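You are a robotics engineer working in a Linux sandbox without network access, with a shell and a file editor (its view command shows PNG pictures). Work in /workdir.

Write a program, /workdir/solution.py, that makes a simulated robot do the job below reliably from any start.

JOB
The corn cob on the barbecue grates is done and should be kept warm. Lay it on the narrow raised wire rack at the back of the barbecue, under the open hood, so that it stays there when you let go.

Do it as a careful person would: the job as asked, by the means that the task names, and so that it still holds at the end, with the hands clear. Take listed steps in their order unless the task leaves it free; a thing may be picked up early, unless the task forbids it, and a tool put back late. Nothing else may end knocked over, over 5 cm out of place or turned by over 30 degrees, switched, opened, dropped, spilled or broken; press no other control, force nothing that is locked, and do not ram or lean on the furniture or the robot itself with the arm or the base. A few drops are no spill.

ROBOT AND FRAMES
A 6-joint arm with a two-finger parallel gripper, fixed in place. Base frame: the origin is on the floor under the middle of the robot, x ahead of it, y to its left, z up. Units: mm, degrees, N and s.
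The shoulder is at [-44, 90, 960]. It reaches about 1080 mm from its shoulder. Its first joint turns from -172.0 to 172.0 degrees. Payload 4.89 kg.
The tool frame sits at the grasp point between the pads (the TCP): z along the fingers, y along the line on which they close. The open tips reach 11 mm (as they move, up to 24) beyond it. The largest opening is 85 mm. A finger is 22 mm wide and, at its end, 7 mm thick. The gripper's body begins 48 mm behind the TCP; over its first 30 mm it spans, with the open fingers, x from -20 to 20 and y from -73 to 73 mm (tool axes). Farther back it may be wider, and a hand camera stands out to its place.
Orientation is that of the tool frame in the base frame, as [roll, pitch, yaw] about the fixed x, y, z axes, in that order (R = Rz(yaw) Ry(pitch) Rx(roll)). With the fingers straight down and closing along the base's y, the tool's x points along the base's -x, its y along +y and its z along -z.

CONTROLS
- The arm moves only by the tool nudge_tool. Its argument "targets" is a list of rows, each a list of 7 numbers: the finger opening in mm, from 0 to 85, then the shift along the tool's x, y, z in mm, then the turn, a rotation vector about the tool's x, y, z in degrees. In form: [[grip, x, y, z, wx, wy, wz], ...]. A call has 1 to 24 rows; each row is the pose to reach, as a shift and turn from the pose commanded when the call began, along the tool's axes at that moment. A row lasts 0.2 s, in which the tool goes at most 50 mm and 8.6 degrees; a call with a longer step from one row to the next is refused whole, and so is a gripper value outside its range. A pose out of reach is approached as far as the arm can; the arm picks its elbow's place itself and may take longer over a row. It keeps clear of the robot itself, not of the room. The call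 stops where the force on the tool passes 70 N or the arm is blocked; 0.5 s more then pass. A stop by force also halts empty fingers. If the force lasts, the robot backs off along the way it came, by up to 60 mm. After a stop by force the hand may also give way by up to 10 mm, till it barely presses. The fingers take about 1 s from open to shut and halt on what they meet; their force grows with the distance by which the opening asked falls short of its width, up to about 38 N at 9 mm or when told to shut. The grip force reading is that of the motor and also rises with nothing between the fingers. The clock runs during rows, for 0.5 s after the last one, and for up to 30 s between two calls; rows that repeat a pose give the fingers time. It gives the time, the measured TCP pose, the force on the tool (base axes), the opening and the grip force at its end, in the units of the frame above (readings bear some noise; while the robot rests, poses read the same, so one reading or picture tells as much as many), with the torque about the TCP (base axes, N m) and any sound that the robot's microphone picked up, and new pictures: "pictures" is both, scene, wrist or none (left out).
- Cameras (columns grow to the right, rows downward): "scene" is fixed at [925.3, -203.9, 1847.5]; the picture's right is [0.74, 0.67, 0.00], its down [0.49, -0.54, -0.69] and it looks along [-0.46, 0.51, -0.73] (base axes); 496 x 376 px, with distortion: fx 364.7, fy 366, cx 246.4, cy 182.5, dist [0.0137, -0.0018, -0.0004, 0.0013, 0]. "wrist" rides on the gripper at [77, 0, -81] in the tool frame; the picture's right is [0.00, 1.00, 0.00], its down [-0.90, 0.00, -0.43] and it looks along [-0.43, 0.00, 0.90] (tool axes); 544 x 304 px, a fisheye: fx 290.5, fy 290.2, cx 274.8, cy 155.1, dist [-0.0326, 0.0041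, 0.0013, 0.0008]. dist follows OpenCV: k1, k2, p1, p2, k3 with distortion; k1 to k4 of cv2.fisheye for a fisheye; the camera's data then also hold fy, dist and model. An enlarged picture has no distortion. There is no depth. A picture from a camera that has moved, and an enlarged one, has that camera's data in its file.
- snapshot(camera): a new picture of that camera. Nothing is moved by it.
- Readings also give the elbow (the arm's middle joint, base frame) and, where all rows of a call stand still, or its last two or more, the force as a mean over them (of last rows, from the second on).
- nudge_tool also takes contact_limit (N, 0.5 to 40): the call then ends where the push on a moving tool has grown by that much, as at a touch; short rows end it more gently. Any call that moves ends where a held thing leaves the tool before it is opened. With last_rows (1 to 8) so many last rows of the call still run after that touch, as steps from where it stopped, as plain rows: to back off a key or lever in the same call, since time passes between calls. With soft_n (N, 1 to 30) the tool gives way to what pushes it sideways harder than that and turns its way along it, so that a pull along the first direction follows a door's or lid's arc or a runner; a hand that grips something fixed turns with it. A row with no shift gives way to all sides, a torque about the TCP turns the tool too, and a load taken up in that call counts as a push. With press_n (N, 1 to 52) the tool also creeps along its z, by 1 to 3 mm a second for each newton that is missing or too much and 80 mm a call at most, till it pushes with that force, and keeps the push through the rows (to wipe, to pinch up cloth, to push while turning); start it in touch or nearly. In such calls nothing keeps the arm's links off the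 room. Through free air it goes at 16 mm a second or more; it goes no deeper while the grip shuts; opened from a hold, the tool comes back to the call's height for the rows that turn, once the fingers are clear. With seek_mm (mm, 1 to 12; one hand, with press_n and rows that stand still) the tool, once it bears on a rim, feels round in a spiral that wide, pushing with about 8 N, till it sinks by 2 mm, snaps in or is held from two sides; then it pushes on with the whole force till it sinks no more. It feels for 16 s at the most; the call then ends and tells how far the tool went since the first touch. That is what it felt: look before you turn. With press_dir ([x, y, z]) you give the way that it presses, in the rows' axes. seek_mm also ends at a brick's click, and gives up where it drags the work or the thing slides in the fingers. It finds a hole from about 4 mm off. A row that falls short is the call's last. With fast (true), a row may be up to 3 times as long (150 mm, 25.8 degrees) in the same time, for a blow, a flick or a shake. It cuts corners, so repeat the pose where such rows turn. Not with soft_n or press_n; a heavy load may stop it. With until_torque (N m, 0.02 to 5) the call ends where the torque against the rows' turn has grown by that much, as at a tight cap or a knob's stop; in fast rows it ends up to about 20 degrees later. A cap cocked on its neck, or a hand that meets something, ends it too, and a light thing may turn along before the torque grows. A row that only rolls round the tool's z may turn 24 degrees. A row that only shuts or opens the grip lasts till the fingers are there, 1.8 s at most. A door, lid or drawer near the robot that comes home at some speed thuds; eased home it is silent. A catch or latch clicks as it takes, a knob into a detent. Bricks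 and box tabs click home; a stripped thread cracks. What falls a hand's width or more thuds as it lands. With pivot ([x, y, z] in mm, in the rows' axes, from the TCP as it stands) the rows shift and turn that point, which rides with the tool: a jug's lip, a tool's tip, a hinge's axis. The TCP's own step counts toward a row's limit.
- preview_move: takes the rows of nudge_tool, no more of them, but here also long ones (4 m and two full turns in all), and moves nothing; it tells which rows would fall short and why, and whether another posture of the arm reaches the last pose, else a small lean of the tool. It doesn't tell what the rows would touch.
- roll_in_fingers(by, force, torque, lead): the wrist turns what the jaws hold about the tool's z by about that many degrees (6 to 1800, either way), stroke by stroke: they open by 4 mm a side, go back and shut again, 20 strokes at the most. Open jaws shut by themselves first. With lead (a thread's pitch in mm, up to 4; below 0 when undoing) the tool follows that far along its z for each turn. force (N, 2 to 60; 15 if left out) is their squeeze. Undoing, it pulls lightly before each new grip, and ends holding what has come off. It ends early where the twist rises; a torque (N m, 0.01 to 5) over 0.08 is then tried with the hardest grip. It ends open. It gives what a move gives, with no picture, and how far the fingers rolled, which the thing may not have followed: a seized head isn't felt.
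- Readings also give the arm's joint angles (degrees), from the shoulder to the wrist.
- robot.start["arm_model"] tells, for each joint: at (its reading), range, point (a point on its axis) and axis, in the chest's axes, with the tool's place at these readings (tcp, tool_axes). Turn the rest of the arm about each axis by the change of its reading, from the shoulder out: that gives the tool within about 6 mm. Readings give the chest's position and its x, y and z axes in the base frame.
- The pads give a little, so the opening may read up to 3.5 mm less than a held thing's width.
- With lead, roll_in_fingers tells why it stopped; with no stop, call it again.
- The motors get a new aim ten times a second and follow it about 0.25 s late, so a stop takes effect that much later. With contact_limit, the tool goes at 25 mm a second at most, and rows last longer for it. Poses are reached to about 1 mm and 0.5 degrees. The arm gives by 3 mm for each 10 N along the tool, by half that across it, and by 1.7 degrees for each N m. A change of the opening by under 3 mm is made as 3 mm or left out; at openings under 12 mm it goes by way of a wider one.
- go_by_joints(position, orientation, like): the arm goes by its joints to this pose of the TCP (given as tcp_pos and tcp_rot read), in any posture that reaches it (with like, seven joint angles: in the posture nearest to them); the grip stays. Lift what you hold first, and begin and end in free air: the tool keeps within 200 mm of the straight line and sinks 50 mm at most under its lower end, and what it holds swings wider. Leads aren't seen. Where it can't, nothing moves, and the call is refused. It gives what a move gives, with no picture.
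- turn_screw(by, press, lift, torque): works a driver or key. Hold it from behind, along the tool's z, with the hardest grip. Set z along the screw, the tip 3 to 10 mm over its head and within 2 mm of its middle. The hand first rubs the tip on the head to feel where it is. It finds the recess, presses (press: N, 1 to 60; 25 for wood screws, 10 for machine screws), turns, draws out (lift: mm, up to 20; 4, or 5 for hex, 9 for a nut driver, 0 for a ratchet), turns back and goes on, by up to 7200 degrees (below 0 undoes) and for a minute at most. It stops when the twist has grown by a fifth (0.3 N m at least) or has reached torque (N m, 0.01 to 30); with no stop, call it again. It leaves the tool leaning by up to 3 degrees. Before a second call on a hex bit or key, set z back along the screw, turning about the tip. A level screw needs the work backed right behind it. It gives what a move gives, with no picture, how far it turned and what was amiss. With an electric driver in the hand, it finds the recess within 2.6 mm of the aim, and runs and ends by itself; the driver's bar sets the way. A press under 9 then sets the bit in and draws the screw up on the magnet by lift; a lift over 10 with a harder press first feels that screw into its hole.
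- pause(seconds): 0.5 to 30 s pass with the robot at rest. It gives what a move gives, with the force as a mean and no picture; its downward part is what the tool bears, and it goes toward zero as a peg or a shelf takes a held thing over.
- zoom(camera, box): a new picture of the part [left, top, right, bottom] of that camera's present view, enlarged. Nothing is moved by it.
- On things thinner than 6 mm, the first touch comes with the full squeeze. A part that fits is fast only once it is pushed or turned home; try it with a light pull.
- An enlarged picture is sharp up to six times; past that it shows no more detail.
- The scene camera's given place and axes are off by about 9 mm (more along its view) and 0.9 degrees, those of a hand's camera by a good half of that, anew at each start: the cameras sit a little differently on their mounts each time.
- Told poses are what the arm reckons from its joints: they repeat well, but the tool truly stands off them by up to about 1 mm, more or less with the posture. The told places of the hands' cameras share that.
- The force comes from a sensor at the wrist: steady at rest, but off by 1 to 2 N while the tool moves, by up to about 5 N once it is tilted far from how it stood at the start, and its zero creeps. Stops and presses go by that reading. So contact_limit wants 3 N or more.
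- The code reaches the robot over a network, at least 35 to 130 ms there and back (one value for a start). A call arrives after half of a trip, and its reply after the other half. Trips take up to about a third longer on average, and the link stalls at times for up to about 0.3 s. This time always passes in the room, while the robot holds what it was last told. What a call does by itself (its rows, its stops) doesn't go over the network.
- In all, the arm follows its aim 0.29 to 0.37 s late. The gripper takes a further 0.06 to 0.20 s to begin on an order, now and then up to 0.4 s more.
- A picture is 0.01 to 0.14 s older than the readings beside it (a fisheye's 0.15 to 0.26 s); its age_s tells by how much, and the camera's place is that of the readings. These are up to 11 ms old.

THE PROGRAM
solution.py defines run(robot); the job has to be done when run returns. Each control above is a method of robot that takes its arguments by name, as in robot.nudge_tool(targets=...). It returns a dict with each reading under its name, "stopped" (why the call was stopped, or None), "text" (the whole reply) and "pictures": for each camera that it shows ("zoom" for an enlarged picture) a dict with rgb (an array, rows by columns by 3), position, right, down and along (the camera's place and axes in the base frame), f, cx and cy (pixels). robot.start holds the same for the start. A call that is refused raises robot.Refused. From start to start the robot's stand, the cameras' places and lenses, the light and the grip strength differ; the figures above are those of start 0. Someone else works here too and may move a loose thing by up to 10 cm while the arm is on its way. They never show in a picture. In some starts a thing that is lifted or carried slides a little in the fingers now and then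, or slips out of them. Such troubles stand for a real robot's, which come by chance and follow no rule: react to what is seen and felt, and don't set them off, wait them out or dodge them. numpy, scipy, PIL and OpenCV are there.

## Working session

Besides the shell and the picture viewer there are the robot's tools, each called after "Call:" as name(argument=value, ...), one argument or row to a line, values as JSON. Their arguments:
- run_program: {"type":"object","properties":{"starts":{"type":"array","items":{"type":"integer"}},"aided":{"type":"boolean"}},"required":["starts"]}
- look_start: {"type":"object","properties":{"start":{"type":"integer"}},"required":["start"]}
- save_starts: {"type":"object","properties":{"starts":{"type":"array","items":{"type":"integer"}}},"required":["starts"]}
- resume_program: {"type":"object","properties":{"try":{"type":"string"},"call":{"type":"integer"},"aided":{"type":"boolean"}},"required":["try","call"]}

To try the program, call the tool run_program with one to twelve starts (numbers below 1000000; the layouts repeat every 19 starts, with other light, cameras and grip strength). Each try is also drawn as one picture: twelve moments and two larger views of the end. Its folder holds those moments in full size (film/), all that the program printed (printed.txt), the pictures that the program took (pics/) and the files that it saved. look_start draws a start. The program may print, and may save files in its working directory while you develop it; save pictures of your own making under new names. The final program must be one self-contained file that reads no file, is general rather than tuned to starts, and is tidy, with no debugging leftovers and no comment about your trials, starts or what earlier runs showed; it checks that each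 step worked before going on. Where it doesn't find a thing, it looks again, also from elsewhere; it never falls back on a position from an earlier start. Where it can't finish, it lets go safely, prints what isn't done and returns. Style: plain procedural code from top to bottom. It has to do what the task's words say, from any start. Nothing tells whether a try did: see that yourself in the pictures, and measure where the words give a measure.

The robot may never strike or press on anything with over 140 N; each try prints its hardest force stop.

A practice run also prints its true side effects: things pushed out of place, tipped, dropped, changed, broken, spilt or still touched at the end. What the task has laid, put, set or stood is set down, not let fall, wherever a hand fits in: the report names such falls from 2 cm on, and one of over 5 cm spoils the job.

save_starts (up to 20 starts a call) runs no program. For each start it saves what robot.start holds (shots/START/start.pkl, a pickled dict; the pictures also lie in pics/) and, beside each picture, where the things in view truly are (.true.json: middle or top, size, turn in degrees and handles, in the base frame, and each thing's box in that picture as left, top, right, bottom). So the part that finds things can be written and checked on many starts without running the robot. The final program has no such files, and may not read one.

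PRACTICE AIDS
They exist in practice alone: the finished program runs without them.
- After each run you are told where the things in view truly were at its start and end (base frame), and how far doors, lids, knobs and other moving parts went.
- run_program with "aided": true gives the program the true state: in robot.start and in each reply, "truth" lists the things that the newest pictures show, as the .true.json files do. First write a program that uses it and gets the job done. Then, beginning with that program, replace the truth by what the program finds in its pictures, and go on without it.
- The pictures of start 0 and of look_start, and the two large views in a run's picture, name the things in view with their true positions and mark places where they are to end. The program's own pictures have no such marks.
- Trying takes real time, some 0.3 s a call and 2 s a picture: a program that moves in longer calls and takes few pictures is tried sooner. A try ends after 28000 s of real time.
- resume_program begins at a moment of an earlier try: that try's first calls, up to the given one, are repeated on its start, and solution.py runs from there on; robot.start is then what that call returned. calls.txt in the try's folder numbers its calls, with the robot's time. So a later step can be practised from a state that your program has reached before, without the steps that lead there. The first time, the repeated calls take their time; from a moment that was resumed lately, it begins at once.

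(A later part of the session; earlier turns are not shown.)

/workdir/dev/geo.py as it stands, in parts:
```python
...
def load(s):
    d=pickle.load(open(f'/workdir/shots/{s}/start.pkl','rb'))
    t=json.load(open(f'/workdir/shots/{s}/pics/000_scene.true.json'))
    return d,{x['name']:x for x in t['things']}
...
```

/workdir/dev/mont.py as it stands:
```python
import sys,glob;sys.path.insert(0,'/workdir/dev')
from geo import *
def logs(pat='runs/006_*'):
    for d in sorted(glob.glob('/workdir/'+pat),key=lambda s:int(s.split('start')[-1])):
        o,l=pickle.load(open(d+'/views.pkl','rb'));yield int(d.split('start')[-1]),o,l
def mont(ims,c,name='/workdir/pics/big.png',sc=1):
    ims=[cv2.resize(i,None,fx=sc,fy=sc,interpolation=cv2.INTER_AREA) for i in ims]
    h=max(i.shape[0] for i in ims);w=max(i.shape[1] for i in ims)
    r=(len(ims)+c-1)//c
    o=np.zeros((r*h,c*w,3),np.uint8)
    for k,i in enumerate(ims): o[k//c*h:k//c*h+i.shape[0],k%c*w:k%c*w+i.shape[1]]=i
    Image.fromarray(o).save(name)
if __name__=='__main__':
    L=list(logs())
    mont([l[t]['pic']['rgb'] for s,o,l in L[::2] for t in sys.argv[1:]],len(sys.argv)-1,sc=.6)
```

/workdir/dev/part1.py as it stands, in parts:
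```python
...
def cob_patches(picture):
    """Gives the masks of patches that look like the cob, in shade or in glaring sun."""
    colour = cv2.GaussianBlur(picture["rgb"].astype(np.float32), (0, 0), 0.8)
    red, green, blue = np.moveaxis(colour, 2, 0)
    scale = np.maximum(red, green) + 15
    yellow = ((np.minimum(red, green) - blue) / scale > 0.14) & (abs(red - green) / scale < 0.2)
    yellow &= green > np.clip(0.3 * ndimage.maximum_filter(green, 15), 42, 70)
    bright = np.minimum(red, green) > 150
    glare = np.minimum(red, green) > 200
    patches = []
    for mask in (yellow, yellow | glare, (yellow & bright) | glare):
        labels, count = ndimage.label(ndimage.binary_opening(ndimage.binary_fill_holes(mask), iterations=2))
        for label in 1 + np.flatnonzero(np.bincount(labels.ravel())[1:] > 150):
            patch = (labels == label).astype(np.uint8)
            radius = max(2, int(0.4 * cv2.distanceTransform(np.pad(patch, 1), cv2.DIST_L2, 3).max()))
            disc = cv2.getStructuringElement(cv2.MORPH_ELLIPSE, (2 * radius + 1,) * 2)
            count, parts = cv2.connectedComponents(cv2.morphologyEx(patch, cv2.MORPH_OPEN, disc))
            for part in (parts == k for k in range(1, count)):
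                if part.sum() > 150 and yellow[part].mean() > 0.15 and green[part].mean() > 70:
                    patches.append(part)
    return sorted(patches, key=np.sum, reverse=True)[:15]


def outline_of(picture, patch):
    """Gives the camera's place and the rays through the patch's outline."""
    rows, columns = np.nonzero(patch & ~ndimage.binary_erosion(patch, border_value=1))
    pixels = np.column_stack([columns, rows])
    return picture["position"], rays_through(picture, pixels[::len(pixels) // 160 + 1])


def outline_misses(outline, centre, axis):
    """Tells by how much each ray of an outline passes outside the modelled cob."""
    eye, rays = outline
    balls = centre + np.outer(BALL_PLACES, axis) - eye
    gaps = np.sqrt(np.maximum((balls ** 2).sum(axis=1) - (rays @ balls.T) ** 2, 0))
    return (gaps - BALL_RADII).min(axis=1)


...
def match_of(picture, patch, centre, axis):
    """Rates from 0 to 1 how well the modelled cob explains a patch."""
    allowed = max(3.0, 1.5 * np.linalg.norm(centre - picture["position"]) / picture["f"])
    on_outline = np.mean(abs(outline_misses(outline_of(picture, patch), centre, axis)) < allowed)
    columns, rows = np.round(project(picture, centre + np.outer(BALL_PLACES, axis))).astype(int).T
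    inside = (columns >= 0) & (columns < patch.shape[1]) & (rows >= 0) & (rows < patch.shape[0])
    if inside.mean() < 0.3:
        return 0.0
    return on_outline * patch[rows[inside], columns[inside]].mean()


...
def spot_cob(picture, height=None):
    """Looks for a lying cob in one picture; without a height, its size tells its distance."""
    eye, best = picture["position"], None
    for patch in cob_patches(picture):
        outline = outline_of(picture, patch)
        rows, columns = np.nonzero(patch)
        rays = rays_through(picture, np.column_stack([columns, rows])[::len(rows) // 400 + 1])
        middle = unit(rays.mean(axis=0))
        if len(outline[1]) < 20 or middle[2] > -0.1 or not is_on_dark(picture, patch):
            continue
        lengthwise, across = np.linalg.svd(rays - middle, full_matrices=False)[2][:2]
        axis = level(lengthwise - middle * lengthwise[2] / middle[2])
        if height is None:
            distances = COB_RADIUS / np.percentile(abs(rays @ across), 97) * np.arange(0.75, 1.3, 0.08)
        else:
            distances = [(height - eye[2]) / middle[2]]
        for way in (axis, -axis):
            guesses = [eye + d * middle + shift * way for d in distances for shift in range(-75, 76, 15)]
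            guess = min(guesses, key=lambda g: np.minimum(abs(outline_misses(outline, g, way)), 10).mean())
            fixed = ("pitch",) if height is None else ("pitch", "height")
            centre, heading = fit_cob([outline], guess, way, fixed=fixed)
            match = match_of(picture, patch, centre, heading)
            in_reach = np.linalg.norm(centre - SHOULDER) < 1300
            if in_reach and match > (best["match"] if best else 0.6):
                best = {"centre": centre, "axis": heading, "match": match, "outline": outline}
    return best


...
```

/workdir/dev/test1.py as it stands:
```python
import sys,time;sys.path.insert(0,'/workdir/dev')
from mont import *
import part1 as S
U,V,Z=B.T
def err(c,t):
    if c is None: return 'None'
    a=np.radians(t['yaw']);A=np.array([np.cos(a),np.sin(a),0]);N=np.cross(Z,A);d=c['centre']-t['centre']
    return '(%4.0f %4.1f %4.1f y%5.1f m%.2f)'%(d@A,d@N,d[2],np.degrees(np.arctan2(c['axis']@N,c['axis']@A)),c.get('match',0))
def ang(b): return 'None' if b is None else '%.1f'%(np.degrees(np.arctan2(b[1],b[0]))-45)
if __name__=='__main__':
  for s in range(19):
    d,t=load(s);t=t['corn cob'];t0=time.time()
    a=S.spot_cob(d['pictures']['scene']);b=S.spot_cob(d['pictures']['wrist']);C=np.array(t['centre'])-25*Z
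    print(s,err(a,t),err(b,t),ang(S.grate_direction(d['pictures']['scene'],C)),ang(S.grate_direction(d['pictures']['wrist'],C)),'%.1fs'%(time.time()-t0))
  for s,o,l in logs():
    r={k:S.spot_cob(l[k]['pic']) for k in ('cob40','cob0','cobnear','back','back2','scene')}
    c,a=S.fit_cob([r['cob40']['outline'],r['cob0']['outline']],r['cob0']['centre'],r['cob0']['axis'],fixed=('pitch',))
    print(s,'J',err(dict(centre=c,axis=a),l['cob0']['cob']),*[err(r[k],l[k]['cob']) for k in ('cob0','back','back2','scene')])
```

View /workdir/pics/big.png

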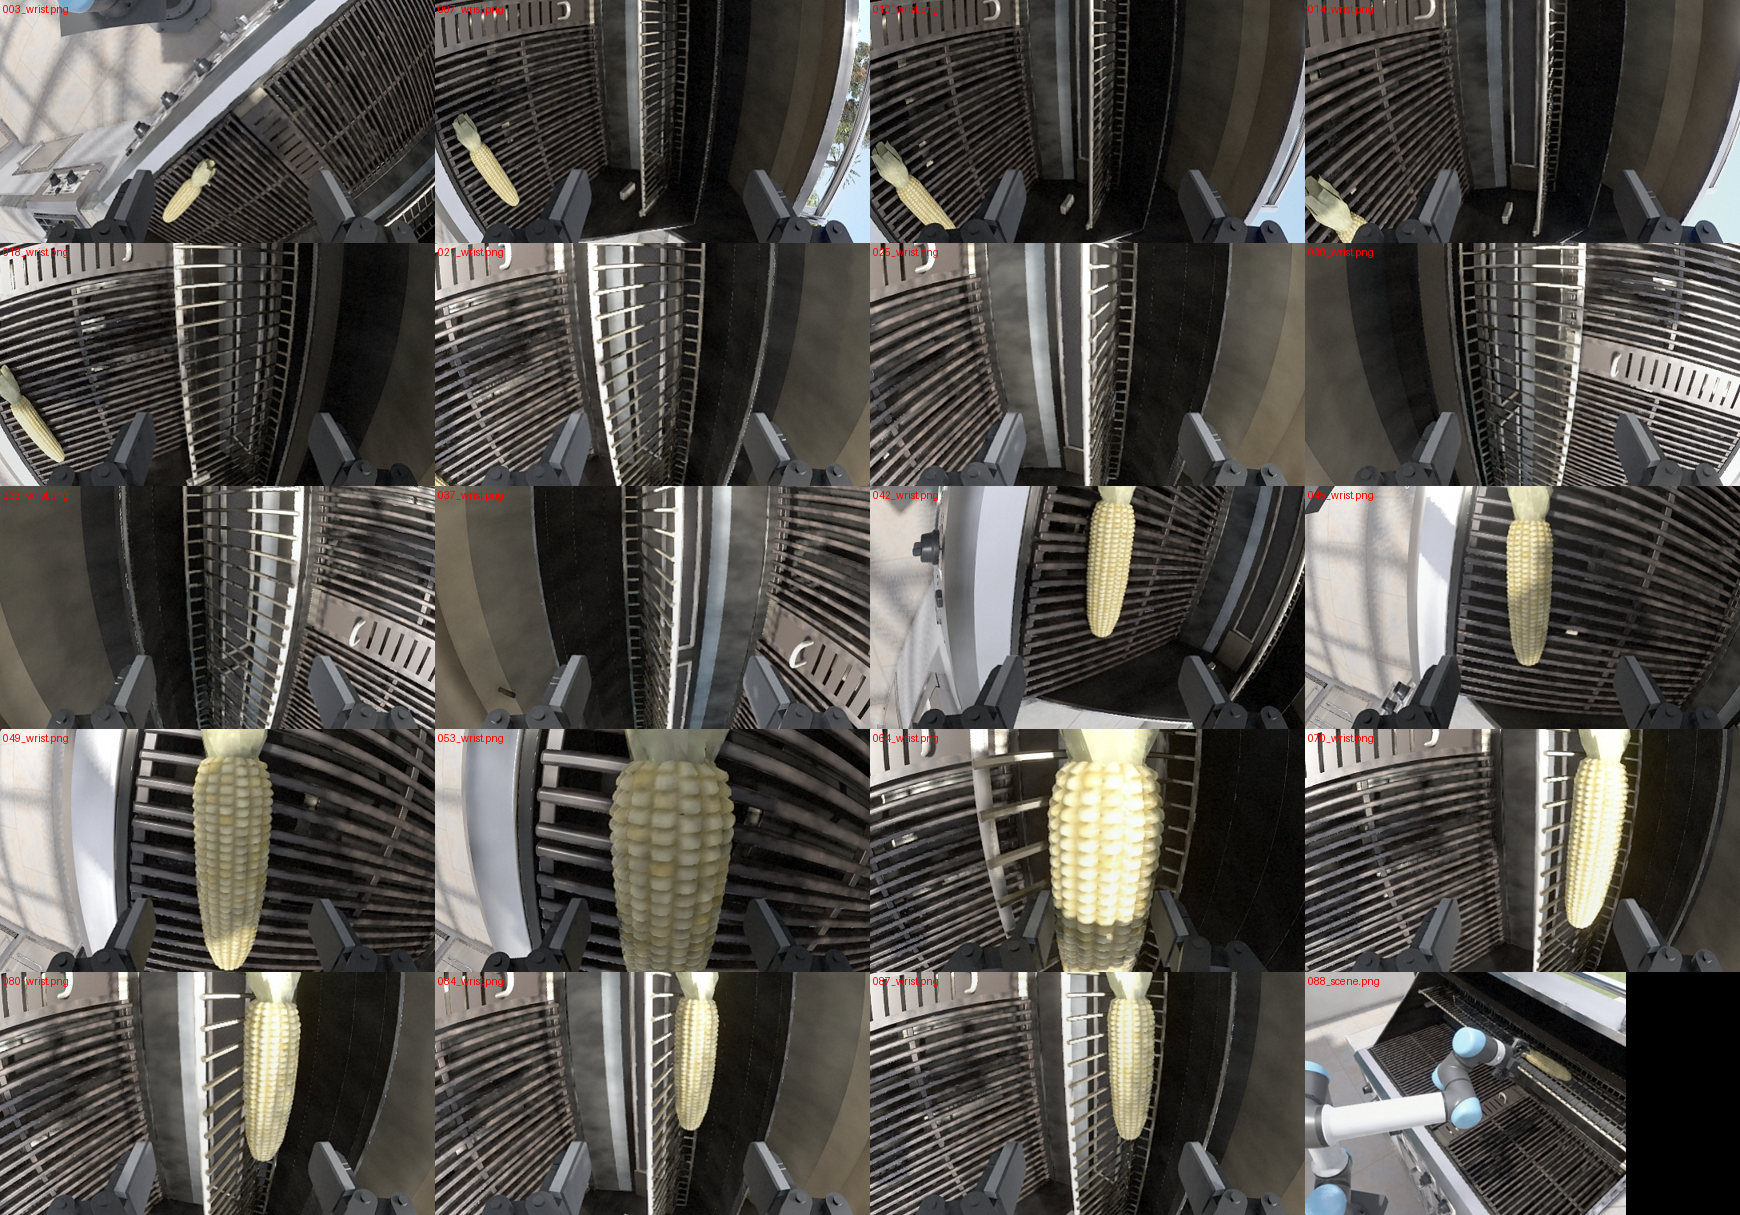

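Call:
run_program(
  starts=[4,5,7,11,15,16,17,18],
  aided=true,
)

```text
start 4: the program ran to its end; ended at 99 s after 73 calls; force stops 0; side effects: none; picture: runs/010_start4/film.png
truly, at the start (base frame, mm): corn cob middle [609.0, 195.0, 960.0], turned -33.0 degrees; warming rack middle [582.0, 735.0, 1185.0], turned -45.0 degrees
truly, at the end (base frame, mm): corn cob middle [718.0, 574.0, 1205.0], turned -45.0 degrees; warming rack middle [582.0, 735.0, 1185.0], turned -45.0 degrees; grill hood middle [633.0, 784.0, 1358.0], turned to 95.0 degrees (shut 0.0, open 95.0); grill grate middle [636.0, 402.0, 925.0], turned -45.0 degrees; smoker lid middle [514.0, 523.0, 949.0], turned -45.0 degrees; smoker box middle [514.0, 523.0, 903.0], turned -45.0 degrees
truly, parts that move: grill hood turns from 0 (shut) to 95 (open) degrees: 95 at the start, 95 to 95 on the way, 95 at the end; fourth burner knob turns from 0 (shut) to 180 (open) degrees: 0 at the start, 0 to 0 on the way, 0 at the end; third burner knob turns from 0 (shut) to 180 (open) degrees: 0 at the start, 0 to 0 on the way, 0 at the end; right igniter button slides from 0 (shut) to 5 (open) mm: -0 at the start, -0 to -0 on the way, -0 at the end; right rear burner knob turns from 0 (shut) to 180 (open) degrees: 0 at the start, 0 to 0 on the way, 0 at the end
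  [cob pic0] (401, -363, 960, 12)
  [stop t71] stopped in row 18: the force on the tool changed by as much  [2.0, 1.2, 1.5] 48.0
touch [-0.3 34.2 42.7]
  [cob pic15] (210, -39, 1205, -1)
  [cob pic16] (211, -41, 1205, -1)
push [-0.4 24.  40.7] None [1.3, -0.8, 1.3]
  [cob pic17] (210, -18, 1205, 0)
  [bar] u 222 v -82.7 z 1172.7 yaw -0.8 mount -9.0 t 99.2

start 5: the program ran to its end; ended at 101 s after 73 calls; force stops 0; side effects: none; picture: runs/010_start5/film.png
truly, at the start (base frame, mm): corn cob middle [680.0, 125.0, 960.0], turned -33.0 degrees; warming rack middle [653.0, 664.0, 1185.0], turned -45.0 degrees
truly, at the end (base frame, mm): corn cob middle [722.0, 577.0, 1205.0], turned -47.0 degrees; warming rack middle [653.0, 664.0, 1185.0], turned -45.0 degrees; grill hood middle [704.0, 713.0, 1358.0], turned to 95.0 degrees (shut 0.0, open 95.0); smoker lid middle [585.0, 453.0, 949.0], turned -45.0 degrees; smoker box middle [585.0, 453.0, 903.0], turned -45.0 degrees; grill grate middle [707.0, 331.0, 925.0], turned -45.0 degrees; grill grate middle [426.0, 611.0, 925.0], turned -45.0 degrees
truly, parts that move: grill hood turns from 0 (shut) to 95 (open) degrees: 95 at the start, 95 to 95 on the way, 95 at the end; right igniter button slides from 0 (shut) to 5 (open) mm: -0 at the start, -0 to -0 on the way, -0 at the end; right rear burner knob turns from 0 (shut) to 180 (open) degrees: 0 at the start, 0 to 0 on the way, 0 at the end; fourth burner knob turns from 0 (shut) to 180 (open) degrees: 0 at the start, 0 to 0 on the way, 0 at the end; third burner knob turns from 0 (shut) to 180 (open) degrees: 0 at the start, 0 to 0 on the way, 0 at the end; left igniter button slides from 0 (shut) to 5 (open) mm: -0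 at the start, -0 to -0 on the way, -0 at the end; grill drip tray slides from 0 (shut) to 440 (open) mm: 0 at the start, 0 to 0 on the way, 0 at the end
  [cob pic0] (400, -362, 960, 12)
  [stop t72] stopped in row 16: the force on the tool changed by as much  [0.0, 0.8, 1.6] 48.8
touch [ 0.2 30.7 45.3]
  [cob pic15] (110, -42, 1205, 0)
  [cob pic16] (110, -44, 1205, 0)
push [ 0.2 23.5 40.8] None [-1.8, -1.5, 1.8]
  [cob pic17] (110, -13, 1205, -2)
  [bar] u 110 v -81.8 z 1170.0 yaw 0.0 mount 4.5 t 100.2

start 7: the program ran to its end; ended at 97 s after 73 calls; force stops 0; side effects: none; picture: runs/010_start7/film.png
truly, at the start (base frame, mm): corn cob middle [609.0, 125.0, 960.0], turned -33.0 degrees; warming rack middle [582.0, 664.0, 1185.0], turned -45.0 degrees
truly, at the end (base frame, mm): corn cob middle [687.0, 545.0, 1205.0], turned -41.0 degrees; warming rack middle [582.0, 664.0, 1185.0], turned -45.0 degrees; grill hood middle [633.0, 713.0, 1358.0], turned to 95.0 degrees (shut 0.0, open 95.0); smoker lid middle [514.0, 453.0, 949.0], turned -45.0 degrees; grill grate middle [636.0, 331.0, 925.0], turned -45.0 degrees; smoker box middle [514.0, 453.0, 903.0], turned -45.0 degrees
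truly, parts that move: third burner knob turns from 0 (shut) to 180 (open) degrees: 0 at the start, 0 to 0 on the way, 0 at the end; grill hood turns from 0 (shut) to 95 (open) degrees: 95 at the start, 95 to 95 on the way, 95 at the end; fourth burner knob turns from 0 (shut) to 180 (open) degrees: 0 at the start, 0 to 0 on the way, 0 at the end; right igniter button slides from 0 (shut) to 5 (open) mm: -0 at the start, -0 to -0 on the way, -0 at the end; right rear burner knob turns from 0 (shut) to 180 (open) degrees: 0 at the start, 0 to 0 on the way, 0 at the end
  [cob pic0] (400, -362, 960, 12)
  [stop t70] stopped in row 17: the force on the tool changed by as much  [-0.2, 1.7, -2.4] 48.1
touch [-0.7 32.4 43.2]
  [cob pic15] (160, -38, 1205, -2)
  [cob pic16] (160, -41, 1205, -2)
push [-0.3 23.5 40.5] None [-1.2, 0.7, -3.0]
  [cob pic17] (158, -10, 1205, 4)
  [bar] u 171 v -80.9 z 1172.1 yaw -0.8 mount 3.0 t 96.3

start 11: the program ran to its end; ended at 95 s after 73 calls; force stops 0; side effects: none; picture: runs/010_start11/film.png
truly, at the start (base frame, mm): corn cob middle [609.0, 195.0, 960.0], turned -33.0 degrees; warming rack middle [582.0, 735.0, 1185.0], turned -45.0 degrees
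truly, at the end (base frame, mm): corn cob middle [712.0, 582.0, 1205.0], turned -44.0 degrees; warming rack middle [582.0, 735.0, 1185.0], turned -45.0 degrees; grill hood middle [633.0, 784.0, 1358.0], turned to 95.0 degrees (shut 0.0, open 95.0); grill grate middle [636.0, 402.0, 925.0], turned -45.0 degrees; smoker lid middle [514.0, 523.0, 949.0], turned -45.0 degrees; smoker box middle [514.0, 523.0, 903.0], turned -45.0 degrees
truly, parts that move: third burner knob turns from 0 (shut) to 180 (open) degrees: 0 at the start, 0 to 0 on the way, 0 at the end; grill hood turns from 0 (shut) to 95 (open) degrees: 95 at the start, 95 to 95 on the way, 95 at the end; right rear burner knob turns from 0 (shut) to 180 (open) degrees: 0 at the start, 0 to 0 on the way, 0 at the end; fourth burner knob turns from 0 (shut) to 180 (open) degrees: 0 at the start, 0 to 0 on the way, 0 at the end; right igniter button slides from 0 (shut) to 5 (open) mm: -0 at the start, -0 to -0 on the way, -0 at the end
  [cob pic0] (401, -363, 960, 12)
  [stop t68] stopped in row 17: the force on the tool changed by as much  [0.3, 1.9, 0.7] 48.0
touch [-0.2 31.5 44. ]
  [cob pic15] (201, -38, 1205, -1)
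push [ 0.3 24.  40.7] None [-1.7, -0.2, 1.3]
  [cob pic17] (200, -16, 1205, 1)
  [bar] u 211 v -80.6 z 1171.0 yaw 0.0 mount -0.8 t 94.9

start 15: the program ran to its end; ended at 96 s after 73 calls; force stops 0; side effects: none; picture: runs/010_start15/film.png
truly, at the start (base frame, mm): corn cob middle [680.0, 125.0, 960.0], turned -33.0 degrees; warming rack middle [653.0, 664.0, 1185.0], turned -45.0 degrees
truly, at the end (base frame, mm): corn cob middle [711.0, 593.0, 1205.0], turned -42.0 degrees; warming rack middle [653.0, 664.0, 1185.0], turned -45.0 degrees; grill hood middle [704.0, 713.0, 1358.0], turned to 95.0 degrees (shut 0.0, open 95.0); smoker lid middle [585.0, 453.0, 949.0], turned -45.0 degrees; smoker box middle [585.0, 453.0, 903.0], turned -45.0 degrees; grill grate middle [707.0, 331.0, 925.0], turned -45.0 degrees; grill grate middle [427.0, 611.0, 925.0], turned -45.0 degrees
truly, parts that move: left igniter button slides from 0 (shut) to 5 (open) mm: -0 at the start, -0 to -0 on the way, -0 at the end; third burner knob turns from 0 (shut) to 180 (open) degrees: 0 at the start, 0 to 0 on the way, 0 at the end; grill hood turns from 0 (shut) to 95 (open) degrees: 95 at the start, 95 to 95 on the way, 95 at the end; fourth burner knob turns from 0 (shut) to 180 (open) degrees: 0 at the start, 0 to 0 on the way, 0 at the end; right rear burner knob turns from 0 (shut) to 180 (open) degrees: 0 at the start, 0 to 0 on the way, 0 at the end; grill drip tray slides from 0 (shut) to 440 (open) mm: 0 at the start, 0 to 0 on the way, 0 at the end
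  [cob pic0] (400, -362, 960, 12)
  [stop t69] stopped in row 18: the force on the tool changed by as much  [1.6, 0.0, 1.6] 48.1
touch [-0.1 34.  42.9]
  [cob pic15] (93, -38, 1205, -1)
push [-0.3 24.  40.7] None [-0.1, -1.9, 0.8]
  [cob pic17] (91, -9, 1205, 3)
  [bar] u 104 v -79.9 z 1172.1 yaw 0.4 mount -0.8 t 95.8

start 16: the program ran to its end; ended at 97 s after 73 calls; force stops 0; side effects: none; picture: runs/010_start16/film.png
truly, at the start (base frame, mm): corn cob middle [644.0, 89.0, 960.0], turned -33.0 degrees; warming rack middle [618.0, 629.0, 1185.0], turned -45.0 degrees
truly, at the end (base frame, mm): corn cob middle [670.0, 556.0, 1205.0], turned -45.0 degrees; warming rack middle [618.0, 629.0, 1185.0], turned -45.0 degrees; grill hood middle [669.0, 678.0, 1358.0], turned to 95.0 degrees (shut 0.0, open 95.0); smoker lid middle [549.0, 417.0, 949.0], turned -45.0 degrees; smoker box middle [549.0, 417.0, 903.0], turned -45.0 degrees; grill grate middle [671.0, 295.0, 925.0], turned -45.0 degrees; grill grate middle [391.0, 575.0, 925.0], turned -45.0 degrees
truly, parts that move: grill hood turns from 0 (shut) to 95 (open) degrees: 95 at the start, 95 to 95 on the way, 95 at the end; right rear burner knob turns from 0 (shut) to 180 (open) degrees: 0 at the start, 0 to 0 on the way, 0 at the end; fourth burner knob turns from 0 (shut) to 180 (open) degrees: 0 at the start, 0 to 0 on the way, 0 at the end; third burner knob turns from 0 (shut) to 180 (open) degrees: 0 at the start, 0 to 0 on the way, 0 at the end; right igniter button slides from 0 (shut) to 5 (open) mm: -0 at the start, -0 to -0 on the way, -0 at the end; grill drip tray slides from 0 (shut) to 440 (open) mm: 0 at the start, 0 to 0 on the way, 0 at the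 end
  [cob pic0] (400, -363, 960, 12)
  [stop t70] stopped in row 17: the force on the tool changed by as much  [-1.5, -0.9, -3.6] 47.5
touch [ 0.1 31.8 42.7]
  [cob pic15] (88, -38, 1205, 1)
push [ 0.1 23.4 40. ] None [-2.4, -1.8, -2.1]
  [cob pic17] (88, -15, 1205, 0)
  [bar] u 100 v -85.3 z 1173.3 yaw 0.8 mount -6.0 t 96.7

start 17: the program ran to its end; ended at 102 s after 73 calls; force stops 0; side effects: none; picture: runs/010_start17/film.png
truly, at the start (base frame, mm): corn cob middle [644.0, 89.0, 960.0], turned -33.0 degrees; warming rack middle [618.0, 629.0, 1185.0], turned -45.0 degrees
truly, at the end (base frame, mm): corn cob middle [678.0, 545.0, 1205.0], turned -46.0 degrees; warming rack middle [618.0, 629.0, 1185.0], turned -45.0 degrees; grill hood middle [669.0, 677.0, 1358.0], turned to 95.0 degrees (shut 0.0, open 95.0); smoker lid middle [549.0, 417.0, 949.0], turned -45.0 degrees; smoker box middle [549.0, 417.0, 903.0], turned -45.0 degrees; grill grate middle [671.0, 295.0, 925.0], turned -45.0 degrees; grill grate middle [391.0, 575.0, 925.0], turned -45.0 degrees
truly, parts that move: grill hood turns from 0 (shut) to 95 (open) degrees: 95 at the start, 95 to 95 on the way, 95 at the end; right rear burner knob turns from 0 (shut) to 180 (open) degrees: 0 at the start, 0 to 0 on the way, 0 at the end; fourth burner knob turns from 0 (shut) to 180 (open) degrees: 0 at the start, 0 to 0 on the way, 0 at the end; third burner knob turns from 0 (shut) to 180 (open) degrees: 0 at the start, 0 to 0 on the way, 0 at the end; right igniter button slides from 0 (shut) to 5 (open) mm: -0 at the start, -0 to -0 on the way, -0 at the end; left igniter button slides from 0 (shut) to 5 (open) mm: -0 at the start, -0 to -0 on the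 way, -0 at the end; grill drip tray slides from 0 (shut) to 440 (open) mm: 0 at the start, 0 to 0 on the way, 0 at the end
  [cob pic0] (400, -363, 960, 12)
  [stop t72] stopped in row 17: the force on the tool changed by as much  [2.3, 1.9, 1.6] 48.0
touch [-0.  32.1 43.7]
  [cob pic15] (101, -37, 1205, -1)
push [ 0.5 23.1 40.4] None [0.9, 0.4, 1.9]
  [cob pic17] (102, -17, 1205, -1)
  [bar] u 110 v -80.6 z 1171.6 yaw 0.0 mount 0.8 t 101.2

start 18: the program ran to its end; ended at 94 s after 73 calls; force stops 0; side effects: none; picture: runs/010_start18/film.png
truly, at the start (base frame, mm): corn cob middle [644.0, 89.0, 960.0], turned -33.0 degrees; warming rack middle [618.0, 629.0, 1185.0], turned -45.0 degrees
truly, at the end (base frame, mm): corn cob middle [679.0, 543.0, 1205.0], turned -45.0 degrees; warming rack middle [618.0, 629.0, 1185.0], turned -45.0 degrees; grill hood middle [669.0, 678.0, 1358.0], turned to 95.0 degrees (shut 0.0, open 95.0); smoker lid middle [549.0, 417.0, 949.0], turned -45.0 degrees; smoker box middle [549.0, 417.0, 903.0], turned -45.0 degrees; grill grate middle [671.0, 295.0, 925.0], turned -45.0 degrees; grill grate middle [391.0, 575.0, 925.0], turned -45.0 degrees
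truly, parts that move: grill hood turns from 0 (shut) to 95 (open) degrees: 95 at the start, 95 to 95 on the way, 95 at the end; right rear burner knob turns from 0 (shut) to 180 (open) degrees: 0 at the start, 0 to 0 on the way, 0 at the end; fourth burner knob turns from 0 (shut) to 180 (open) degrees: 0 at the start, 0 to 0 on the way, 0 at the end; third burner knob turns from 0 (shut) to 180 (open) degrees: 0 at the start, 0 to 0 on the way, 0 at the end; right igniter button slides from 0 (shut) to 5 (open) mm: -0 at the start, -0 to -0 on the way, -0 at the end
  [cob pic0] (400, -363, 960, 12)
  [stop t68] stopped in row 17: the force on the tool changed by as much  [2.4, -1.8, 0.9] 47.9
touch [-0.6 33.2 43.1]
  [cob pic15] (105, -38, 1205, -1)
push [ 0.  23.7 39.2] None [1.7, -3.9, 0.1]
  [cob pic17] (104, -18, 1205, 0)
  [bar] u 116 v -82.7 z 1173.3 yaw -0.4 mount 3.8 t 94.3
```

```bash
cd /workdir; cat > dev/test3.py <<'E'
import sys,time;sys.path.insert(0,'/workdir/dev')
from test1 import *
def logs2(pat='runs/010_*'):
    for d in sorted(glob.glob('/workdir/'+pat),key=lambda s:int(s.split('start')[-1])):
        o,l,D=pickle.load(open(d+'/log.pkl','rb'))
        for e in l:
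            if e['cam']=='wrist': e['pic']['position']=np.array(e['pic']['position'])+D['site']['mount error']*np.array(e['pic']['right'])
        yield int(d.split('start')[-1]),o,l,D
if __name__=='__main__':
  ims=[]
  for s,o,l,D in logs2():
    print(s,'meas',err(D['cob'],l[12]['cob']),*['%d'%k+err(S.spot_cob(l[k]['pic'],D['site']['bar'][2]+33),l[k]['cob']) for k in (16,17,18,19)])
    print('     free',*['%d'%k+err(S.spot_cob(l[k]['pic']),l[k]['cob']) for k in (16,17,18,19,20)])
    ims+=[l[k]['pic']['rgb'] for k in (16,17,18,19)]
  mont(ims,4,sc=.62)
E
python3 dev/test3.py
```

```text
4 meas (   0  0.1  0.2 y -0.4 m0.00) 16(   1 -6.2  0.7 y -3.7 m0.94) 17(   1 -2.9  0.7 y -2.3 m0.93) 18(  -0 -4.6  0.7 y -3.5 m0.77) 19(   0 -2.1  0.7 y -1.3 m0.95)
     free 16(   2  5.5 -3.5 y -1.5 m1.00) 17(   3 10.0 -5.1 y -4.1 m0.98) 18(  -1  6.8 -2.0 y -5.8 m0.89) 19(   1  4.2 -3.1 y -2.0 m0.99) 20(  24 -12.3 -3.2 y -0.4 m0.74)
5 meas ( -12 -0.6 -1.8 y -0.2 m0.00) 16( -17  2.8 -2.0 y -3.8 m0.98) 17( -14  4.1 -2.0 y -1.5 m0.88) 18( -13  3.4 -2.0 y -0.8 m0.84) 19( -12  1.0 -2.0 y -0.3 m0.86)
     free 16( -13  5.6 -4.2 y -3.4 m0.98) 17( -14  4.2 -2.0 y -1.5 m0.88) 18( -13  5.6 -2.5 y -1.1 m0.82) 19( -12  2.7 -3.0 y -0.3 m0.88) 20(  -9 20.1  1.4 y  0.4 m0.78)
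7 meas (  -1 -0.3 -1.3 y  0.8 m0.00) 16(  -2  7.1  0.1 y -3.6 m0.94) 17( -12 -10.3  0.1 y  0.8 m0.92) 18(  -8 -0.4  0.1 y -4.3 m0.89) 19(  -6 -1.4  0.1 y -2.1 m0.90)
     free 16(   2  4.8 -5.5 y -0.7 m0.99) 17(   1  5.5 -3.7 y -0.8 m1.00) 18(   1  9.9 -3.0 y -3.9 m0.96) 19(   2  6.4 -5.6 y -1.7 m0.99) 20( -19 11.4 -16.9 y -2.2 m0.88)
11 meas (  -4 -0.3 -1.7 y -0.3 m0.00) 16(  39 -18.3 -1.0 y174.0 m0.67) 17( -16  1.8 -1.0 y -6.6 m0.90) 18(  -3 -1.0 -1.0 y -5.0 m0.92) 19(  -3 -0.1 -1.0 y -2.8 m0.97)
     free 16( -25 -28.7 18.2 y -1.7 m0.87) 17(  -3  7.2 -4.6 y -4.0 m0.98) 18(  -5  7.2 -3.0 y -7.1 m0.95) 19(  -2  4.4 -4.0 y -3.1 m0.98) 20(  -9 -18.6 -4.6 y -0.5 m0.99)
15 meas (  -1  0.5 -2.6 y  0.8 m0.00) 16None 17(   1 -3.7  0.1 y  1.3 m0.85) 18(  -0 -5.6  0.1 y  1.0 m0.86) 19( -11 -1.8  0.1 y -1.8 m0.88)
     free 16None 17(   2  9.7 -6.0 y -0.2 m0.99) 18(   0  9.0 -3.8 y -1.3 m1.00) 19(   2  8.8 -7.1 y -1.1 m0.99) 20( -23 19.4 -18.9 y -1.0 m0.81)
16 meas (  -2 -0.6  0.8 y  0.7 m0.00) 16(  -5 -0.1  1.3 y -1.5 m0.86) 17(   3  9.3  1.3 y -2.9 m0.94) 18(  -6  2.6  1.3 y -4.4 m1.00) 19(  -3  1.1  1.3 y -0.9 m1.00)
     free 16(  35 44.2 -14.8 y -3.9 m0.78) 17(  -8 -4.5  4.0 y -2.0 m1.00) 18(  -9 -5.5  3.1 y -3.1 m0.99) 19(  -7 -4.4  4.7 y -0.8 m1.00) 20( -10 -9.5  7.4 y -0.9 m0.98)
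17 meas (  -3  2.3 -0.5 y  0.1 m0.00) 16(  -3  4.6 -0.4 y -1.5 m0.93) 17( -11 -2.3 -0.4 y -0.0 m0.96) 18(  -8  3.2 -0.4 y -3.6 m0.95) 19(  -5  1.5 -0.4 y -1.2 m0.96)
     free 16(  -3 11.6 -5.2 y -2.3 m0.96) 17(  -5  7.9 -2.7 y -1.5 m1.00) 18(  -7  6.6 -1.2 y -4.1 m0.96) 19(  -4  4.9 -2.6 y -1.4 m0.97) 20(  12  5.0  0.5 y -0.5 m0.98)
18 meas (  -1  1.2  0.9 y -0.4 m0.00) 16(  -6 10.4  1.3 y -6.6 m0.97) 17(  -2 -0.1  1.3 y -3.2 m0.97) 18(  -5  1.5  1.3 y -6.4 m0.94) 19(  -3  1.0  1.3 y -2.5 m0.95)
     free 16(  23 43.5 -22.5 y175.8 m0.81) 17(  -0  9.5 -3.6 y -4.4 m1.00) 18(  -5  3.9  0.7 y -6.7 m0.95) 19(  -3  1.7  0.8 y -2.6 m0.95) 20(   2 10.1  3.7 y -1.6 m1.00)
```

View /workdir/pics/big.png

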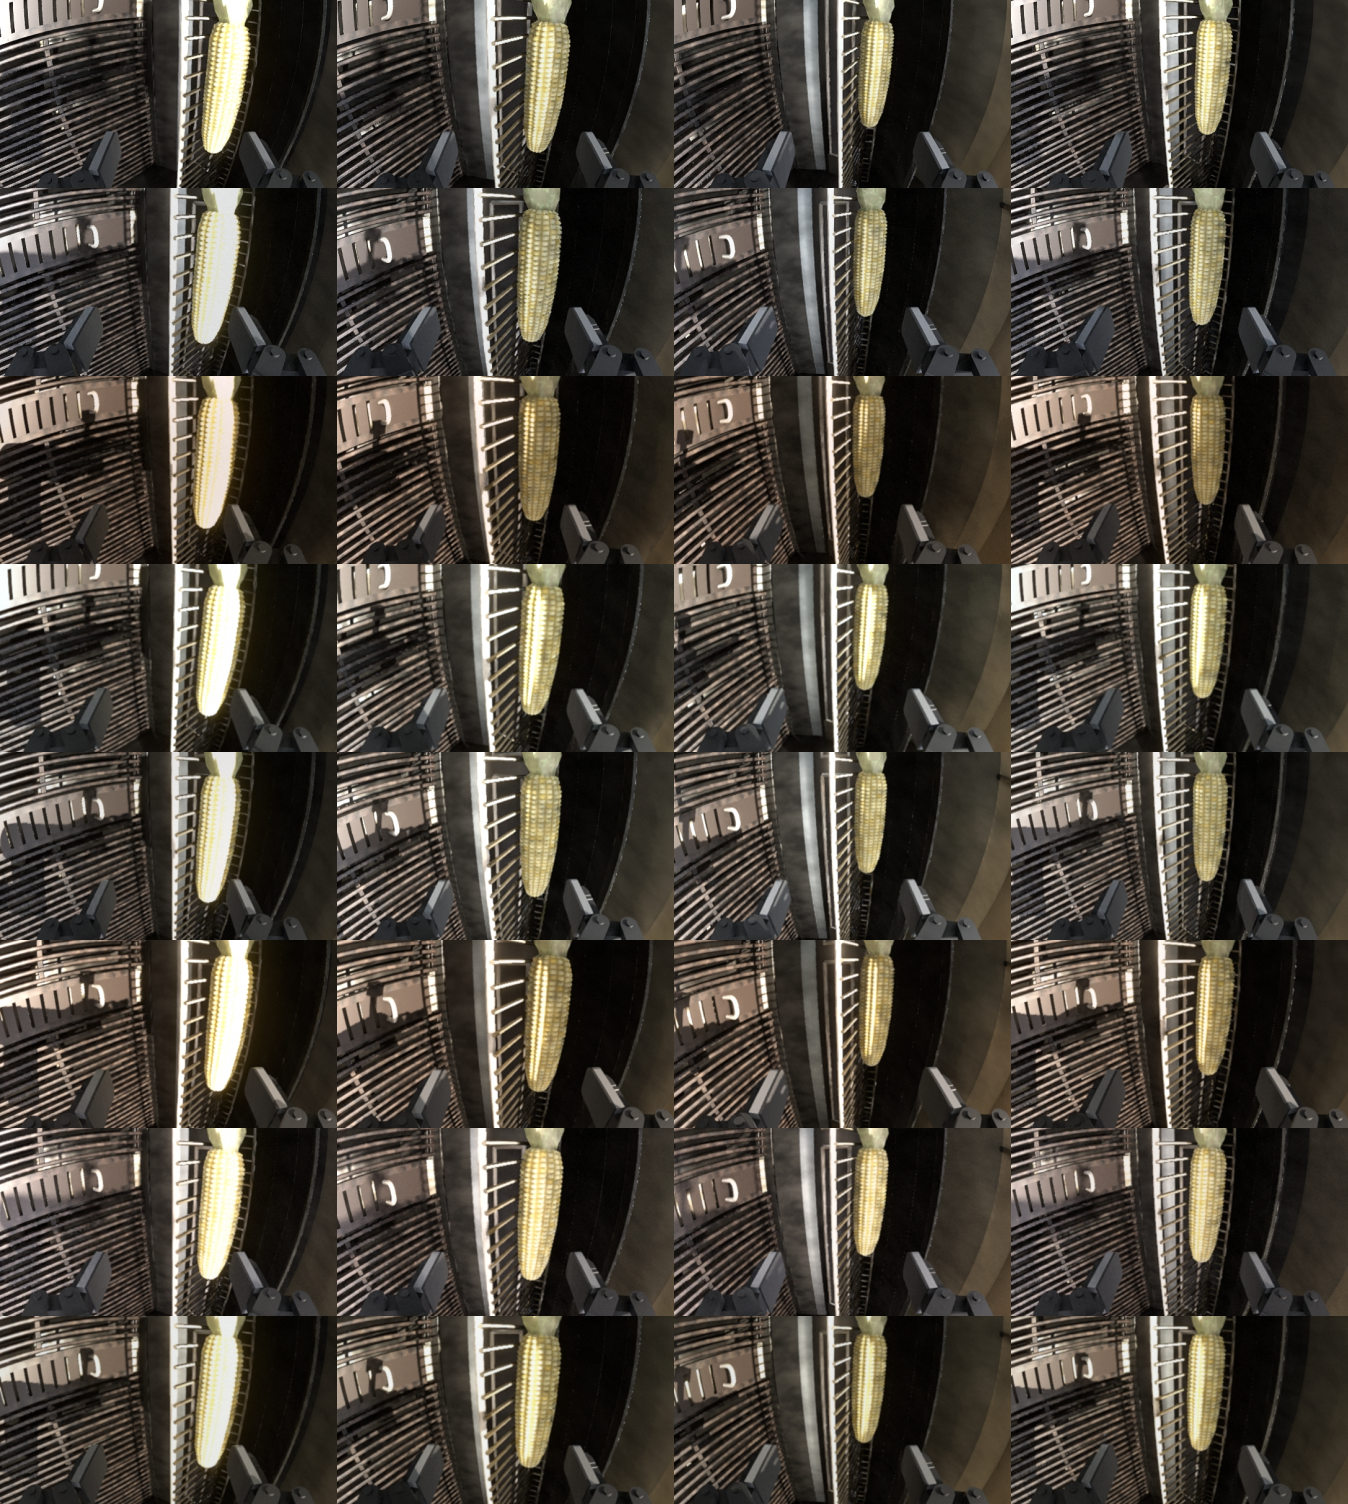

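```bash
cd /workdir; cat > dev/vis2.py <<'E'
import sys;sys.path.insert(0,'/workdir/dev')
from test3 import *
def drawp(p):
    im=p['rgb'].copy()
    for k,m in enumerate(S.cob_patches(p)):
        c,_=cv2.findContours(m.astype(np.uint8),cv2.RETR_EXTERNAL,cv2.CHAIN_APPROX_NONE)
        cv2.drawContours(im,c,-1,[(255,0,0),(0,255,0),(0,0,255),(255,0,255),(0,255,255)][k%5],1)
    return im
if __name__=='__main__':
    ims=[]
    for s,o,l,D in logs2():
        if s in (11,15,16,18):
            p=l[16]['pic'];ims+=[p['rgb'][:,250:450],drawp(p)[:,250:450]]
            print(s,p['rgb'][140,300:440:6].tolist())
    mont(ims,4,sc=1.6)
E
python3 dev/vis2.py
```

```text
11 [[86, 84, 77], [39, 33, 22], [154, 144, 130], [53, 46, 34], [137, 124, 79], [242, 232, 162], [255, 254, 197], [255, 255, 212], [255, 255, 225], [253, 253, 252], [255, 254, 254], [255, 254, 255], [255, 255, 255], [166, 146, 89], [121, 107, 69], [81, 72, 50], [82, 73, 53], [27, 20, 4], [25, 20, 4], [21, 16, 5], [20, 15, 6], [20, 16, 5], [17, 15, 6], [13, 12, 3]]
15 [[126, 127, 121], [35, 29, 19], [148, 139, 128], [93, 83, 59], [181, 167, 115], [188, 167, 89], [242, 238, 203], [238, 227, 151], [240, 239, 232], [237, 235, 210], [239, 237, 233], [239, 238, 231], [192, 180, 142], [112, 96, 54], [37, 30, 9], [30, 23, 6], [68, 62, 50], [21, 16, 5], [20, 15, 5], [18, 14, 4], [17, 13, 6], [17, 14, 6], [14, 11, 4], [10, 9, 4]]
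16 [[253, 248, 235], [88, 81, 71], [44, 32, 19], [127, 112, 95], [54, 43, 31], [52, 41, 26], [130, 111, 69], [255, 255, 228], [214, 183, 111], [255, 255, 237], [252, 253, 170], [255, 255, 255], [255, 255, 250], [255, 255, 255], [255, 255, 255], [255, 255, 238], [145, 124, 79], [70, 54, 31], [67, 54, 33], [36, 28, 9], [32, 24, 8], [28, 19, 6], [25, 18, 5], [30, 22, 11]]
18 [[132, 119, 92], [43, 35, 21], [149, 137, 122], [153, 136, 95], [225, 214, 168], [187, 163, 89], [233, 235, 207], [230, 225, 153], [234, 235, 230], [232, 234, 207], [231, 233, 230], [233, 235, 232], [237, 233, 219], [178, 153, 84], [89, 75, 49], [42, 33, 16], [70, 59, 41], [21, 16, 3], [18, 14, 2], [18, 13, 3], [16, 12, 2], [16, 12, 4], [17, 13, 6], [14, 10, 5]]
```

View /workdir/pics/big.png

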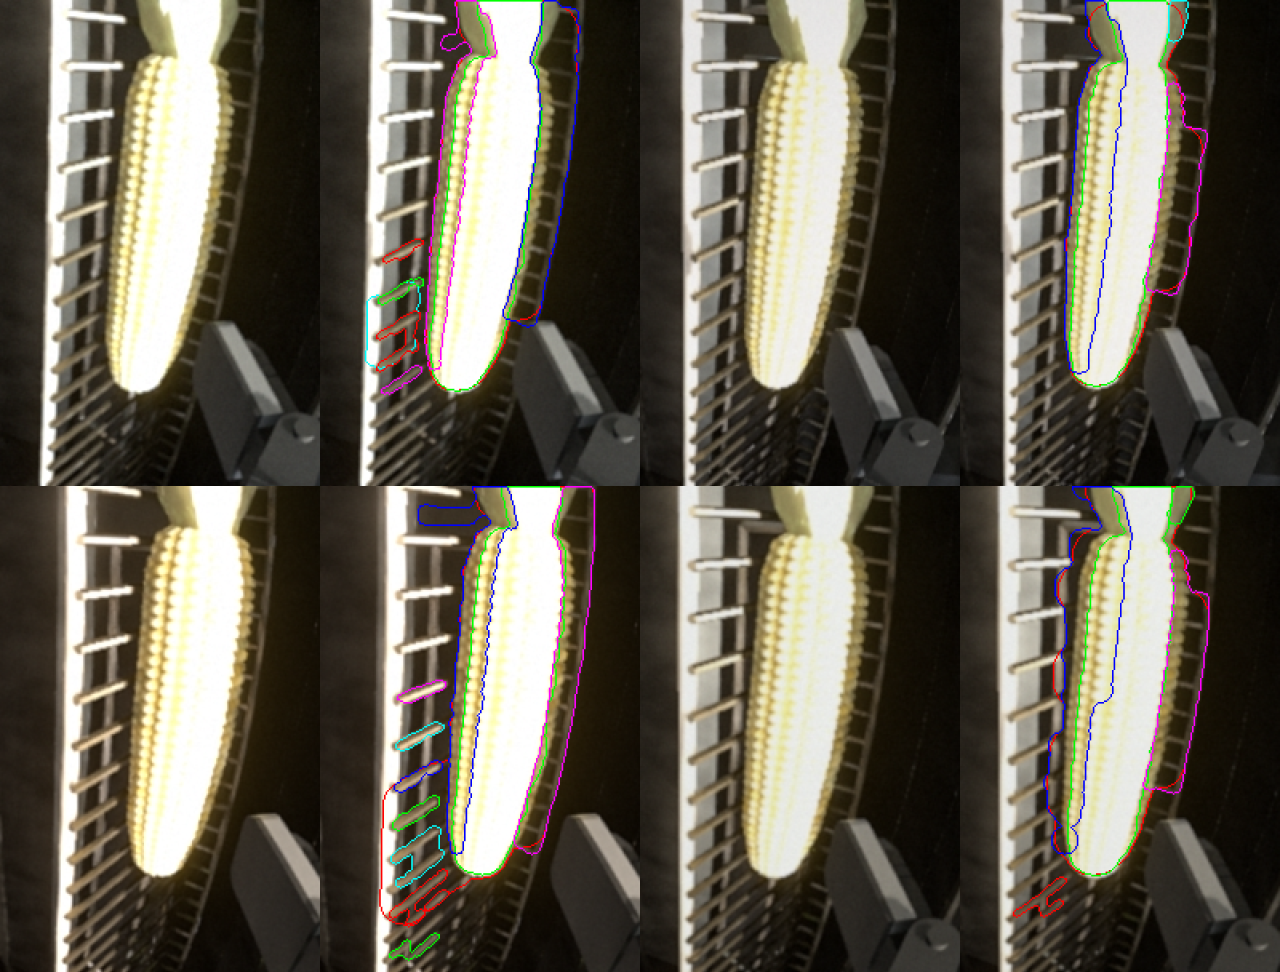

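```bash
cd /workdir; python3 - <<'E'
s=open('/workdir/dev/part1.py').read()
s=s.replace('''    bright = np.minimum(red, green) > 150
    glare = np.minimum(red, green) > 200
    patches = []
    for mask in (yellow, yellow | glare, (yellow & bright) | glare):
''','''    glare = np.minimum(red, green) > 190
    patches = []
    for mask in [yellow] + [(yellow & (green > floor)) | glare for floor in (0, 95, 140)]:
''')
s=s.replace("reverse=True)[:15]","reverse=True)[:20]")
open('/workdir/dev/part1.py','w').write(s)
E
cat > dev/score.py <<'E'
import sys;sys.path.insert(0,'/workdir/dev')
from test3 import *
from multiprocessing import Pool
def ev(a):
    tag,s,p,t,h=a;t0=time.process_time()
    c=S.spot_cob(p,h);dt=time.process_time()-t0
    if c is None: return tag,s,None,dt
    an=np.radians(t['yaw']);A=np.array([np.cos(an),np.sin(an),0]);N=np.cross(Z,A);d=c['centre']-t['centre']
    return tag,s,(d@A,d@N,d[2],np.degrees(np.arctan2(c['axis']@N,c['axis']@A)),c['match']),dt
J=[]
for s in range(19):
    d,t=load(s)
    for k in ('scene','wrist'): J.append(('start_'+k,s,d['pictures'][k],t['corn cob'],None))
for s,o,l in logs():
    for k in ('hover','cob40','cob0','back'): J.append((k,s,l[k]['pic'],l[k]['cob'],None))
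    J.append(('back_h',s,l['back']['pic'],l['back']['cob'],1205.))
for s,o,l,D in logs2():
    for k in (11,12,16,19,20): J.append((f'p{k}',s,l[k]['pic'],l[k]['cob'],None))
    for k in (16,19): J.append((f'p{k}_h',s,l[k]['pic'],l[k]['cob'],1205.))
R=Pool(4).map(ev,J)
for tag in dict.fromkeys(r[0] for r in R):
    rr=[r for r in R if r[0]==tag];E=np.array([r[2] for r in rr if r[2]])
    print(f'{tag:12}',len(rr),'none',[r[1] for r in rr if not r[2]],'med',np.median(abs(E),0).round(1),'max',abs(E[:,:4]).max(0).round(0),'minmatch %.2f'%E[:,4].min(),'t%.1f'%max(r[3] for r in rr))
E
nproc; OMP_NUM_THREADS=1 python3 dev/score.py
```

```text
2
start_scene  19 none [] med [11.5  9.1 14.7  0.5  1. ] max [171.  27. 132.   1.] minmatch 0.92 t0.7
start_wrist  19 none [] med [22.7  5.6 22.2  0.5  1. ] max [ 62.  20.  50. 178.] minmatch 0.81 t0.5
hover        12 none [] med [4.  3.8 3.7 0.2 1. ] max [12. 11.  8.  1.] minmatch 0.98 t0.3
cob40        12 none [] med [3.  2.4 3.  0.4 1. ] max [10. 11. 11.  1.] minmatch 1.00 t0.3
cob0         12 none [] med [2.2 2.6 2.8 0.2 1. ] max [11.  9.  9.  1.] minmatch 1.00 t0.3
back         12 none [] med [2.6 3.6 4.6 1.8 1. ] max [11. 11. 11.  3.] minmatch 0.95 t0.4
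back_h       12 none [] med [3.6 3.4 0.  2.2 1. ] max [13. 29.  0.  6.] minmatch 0.89 t0.3
p11          8 none [] med [4.5 2.6 2.9 0.3 1. ] max [10.  7.  8.  2.] minmatch 0.93 t0.3
p12          8 none [] med [2.2 0.5 4.5 0.5 1. ] max [11.  2. 13.  1.] minmatch 1.00 t0.4
p16          8 none [] med [2.  7.9 5.6 1.9 1. ] max [13. 15. 11.  3.] minmatch 0.98 t0.5
p19          8 none [] med [1.8 7.3 5.5 1.6 1. ] max [12. 12.  8.  3.] minmatch 0.88 t0.5
p20          8 none [] med [10.9 11.9  4.1  0.7  0.9] max [24. 20. 19.  2.] minmatch 0.74 t0.5
p16_h        8 none [] med [3.8 3.6 0.  2.1 1. ] max [20. 12.  0.  6.] minmatch 0.92 t0.4
p19_h        8 none [] med [3.9 1.7 0.  1.7 1. ] max [15.  3.  0.  3.] minmatch 0.87 t0.4
```

```bash
cd /workdir; python3 - <<'E'
s=open('/workdir/dev/part1.py').read()
s=s.replace('''            if in_reach and match > (best["match"] if best else 0.6):
                best = {"centre": centre, "axis": heading, "match": match, "outline": outline}
    return best
''','''            if in_reach and match > 0.6:
                found.append({"centre": centre, "axis": heading, "outline": outline, "match": match,
                              "rating": match * patch.sum() ** 0.25})
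    return max(found, key=lambda cob: cob["rating"], default=None)
''').replace('eye, best = picture["position"], None','eye, found = picture["position"], []')
s=s.replace("on_outline = np.mean(abs(outline_misses(outline_of(picture, patch), centre, axis)) < allowed)",
"on_outline = np.mean(1 / (1 + (outline_misses(outline_of(picture, patch), centre, axis) / allowed) ** 4))")
open('/workdir/dev/part1.py','w').write(s)
E
OMP_NUM_THREADS=1 python3 dev/score.py
```

```text
start_scene  19 none [] med [10.9  8.3 15.4  0.4  1. ] max [102.  27.  55.   1.] minmatch 0.91 t0.7
start_wrist  19 none [] med [21.2  8.5 14.5  0.5  0.9] max [ 58.  20.  41. 178.] minmatch 0.79 t0.5
hover        12 none [] med [4.  3.8 3.7 0.2 1. ] max [12. 11.  8.  1.] minmatch 0.98 t0.3
cob40        12 none [] med [3.  2.6 3.7 0.4 1. ] max [10. 11. 11.  1.] minmatch 0.99 t0.3
cob0         12 none [] med [2.2 2.6 2.8 0.3 1. ] max [11.  9.  9.  1.] minmatch 0.99 t0.4
back         12 none [] med [2.6 3.6 4.6 1.8 1. ] max [10. 11. 11.  3.] minmatch 0.95 t0.4
back_h       12 none [] med [3.8 4.3 0.  2.  1. ] max [13. 20.  0.  6.] minmatch 0.87 t0.3
p11          8 none [] med [4.5 2.6 2.9 0.3 1. ] max [10.  7.  8.  2.] minmatch 0.93 t0.3
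p12          8 none [] med [2.2 0.5 4.5 0.5 1. ] max [11.  2. 13.  1.] minmatch 0.98 t0.3
p16          8 none [] med [2.  7.9 5.6 1.9 1. ] max [12. 15. 11.  3.] minmatch 0.97 t0.4
p19          8 none [] med [3.  5.4 5.1 1.6 1. ] max [12. 16. 11.  3.] minmatch 0.87 t0.4
p20          8 none [] med [10.9 11.9  4.1  0.7  0.9] max [24. 20. 19.  2.] minmatch 0.73 t0.5
p16_h        8 none [] med [3.2 1.9 0.  2.1 0.9] max [20. 12.  0.  6.] minmatch 0.90 t0.4
p19_h        8 none [] med [2.5 1.8 0.  1.3 0.9] max [15.  3.  0.  3.] minmatch 0.85 t0.4
```

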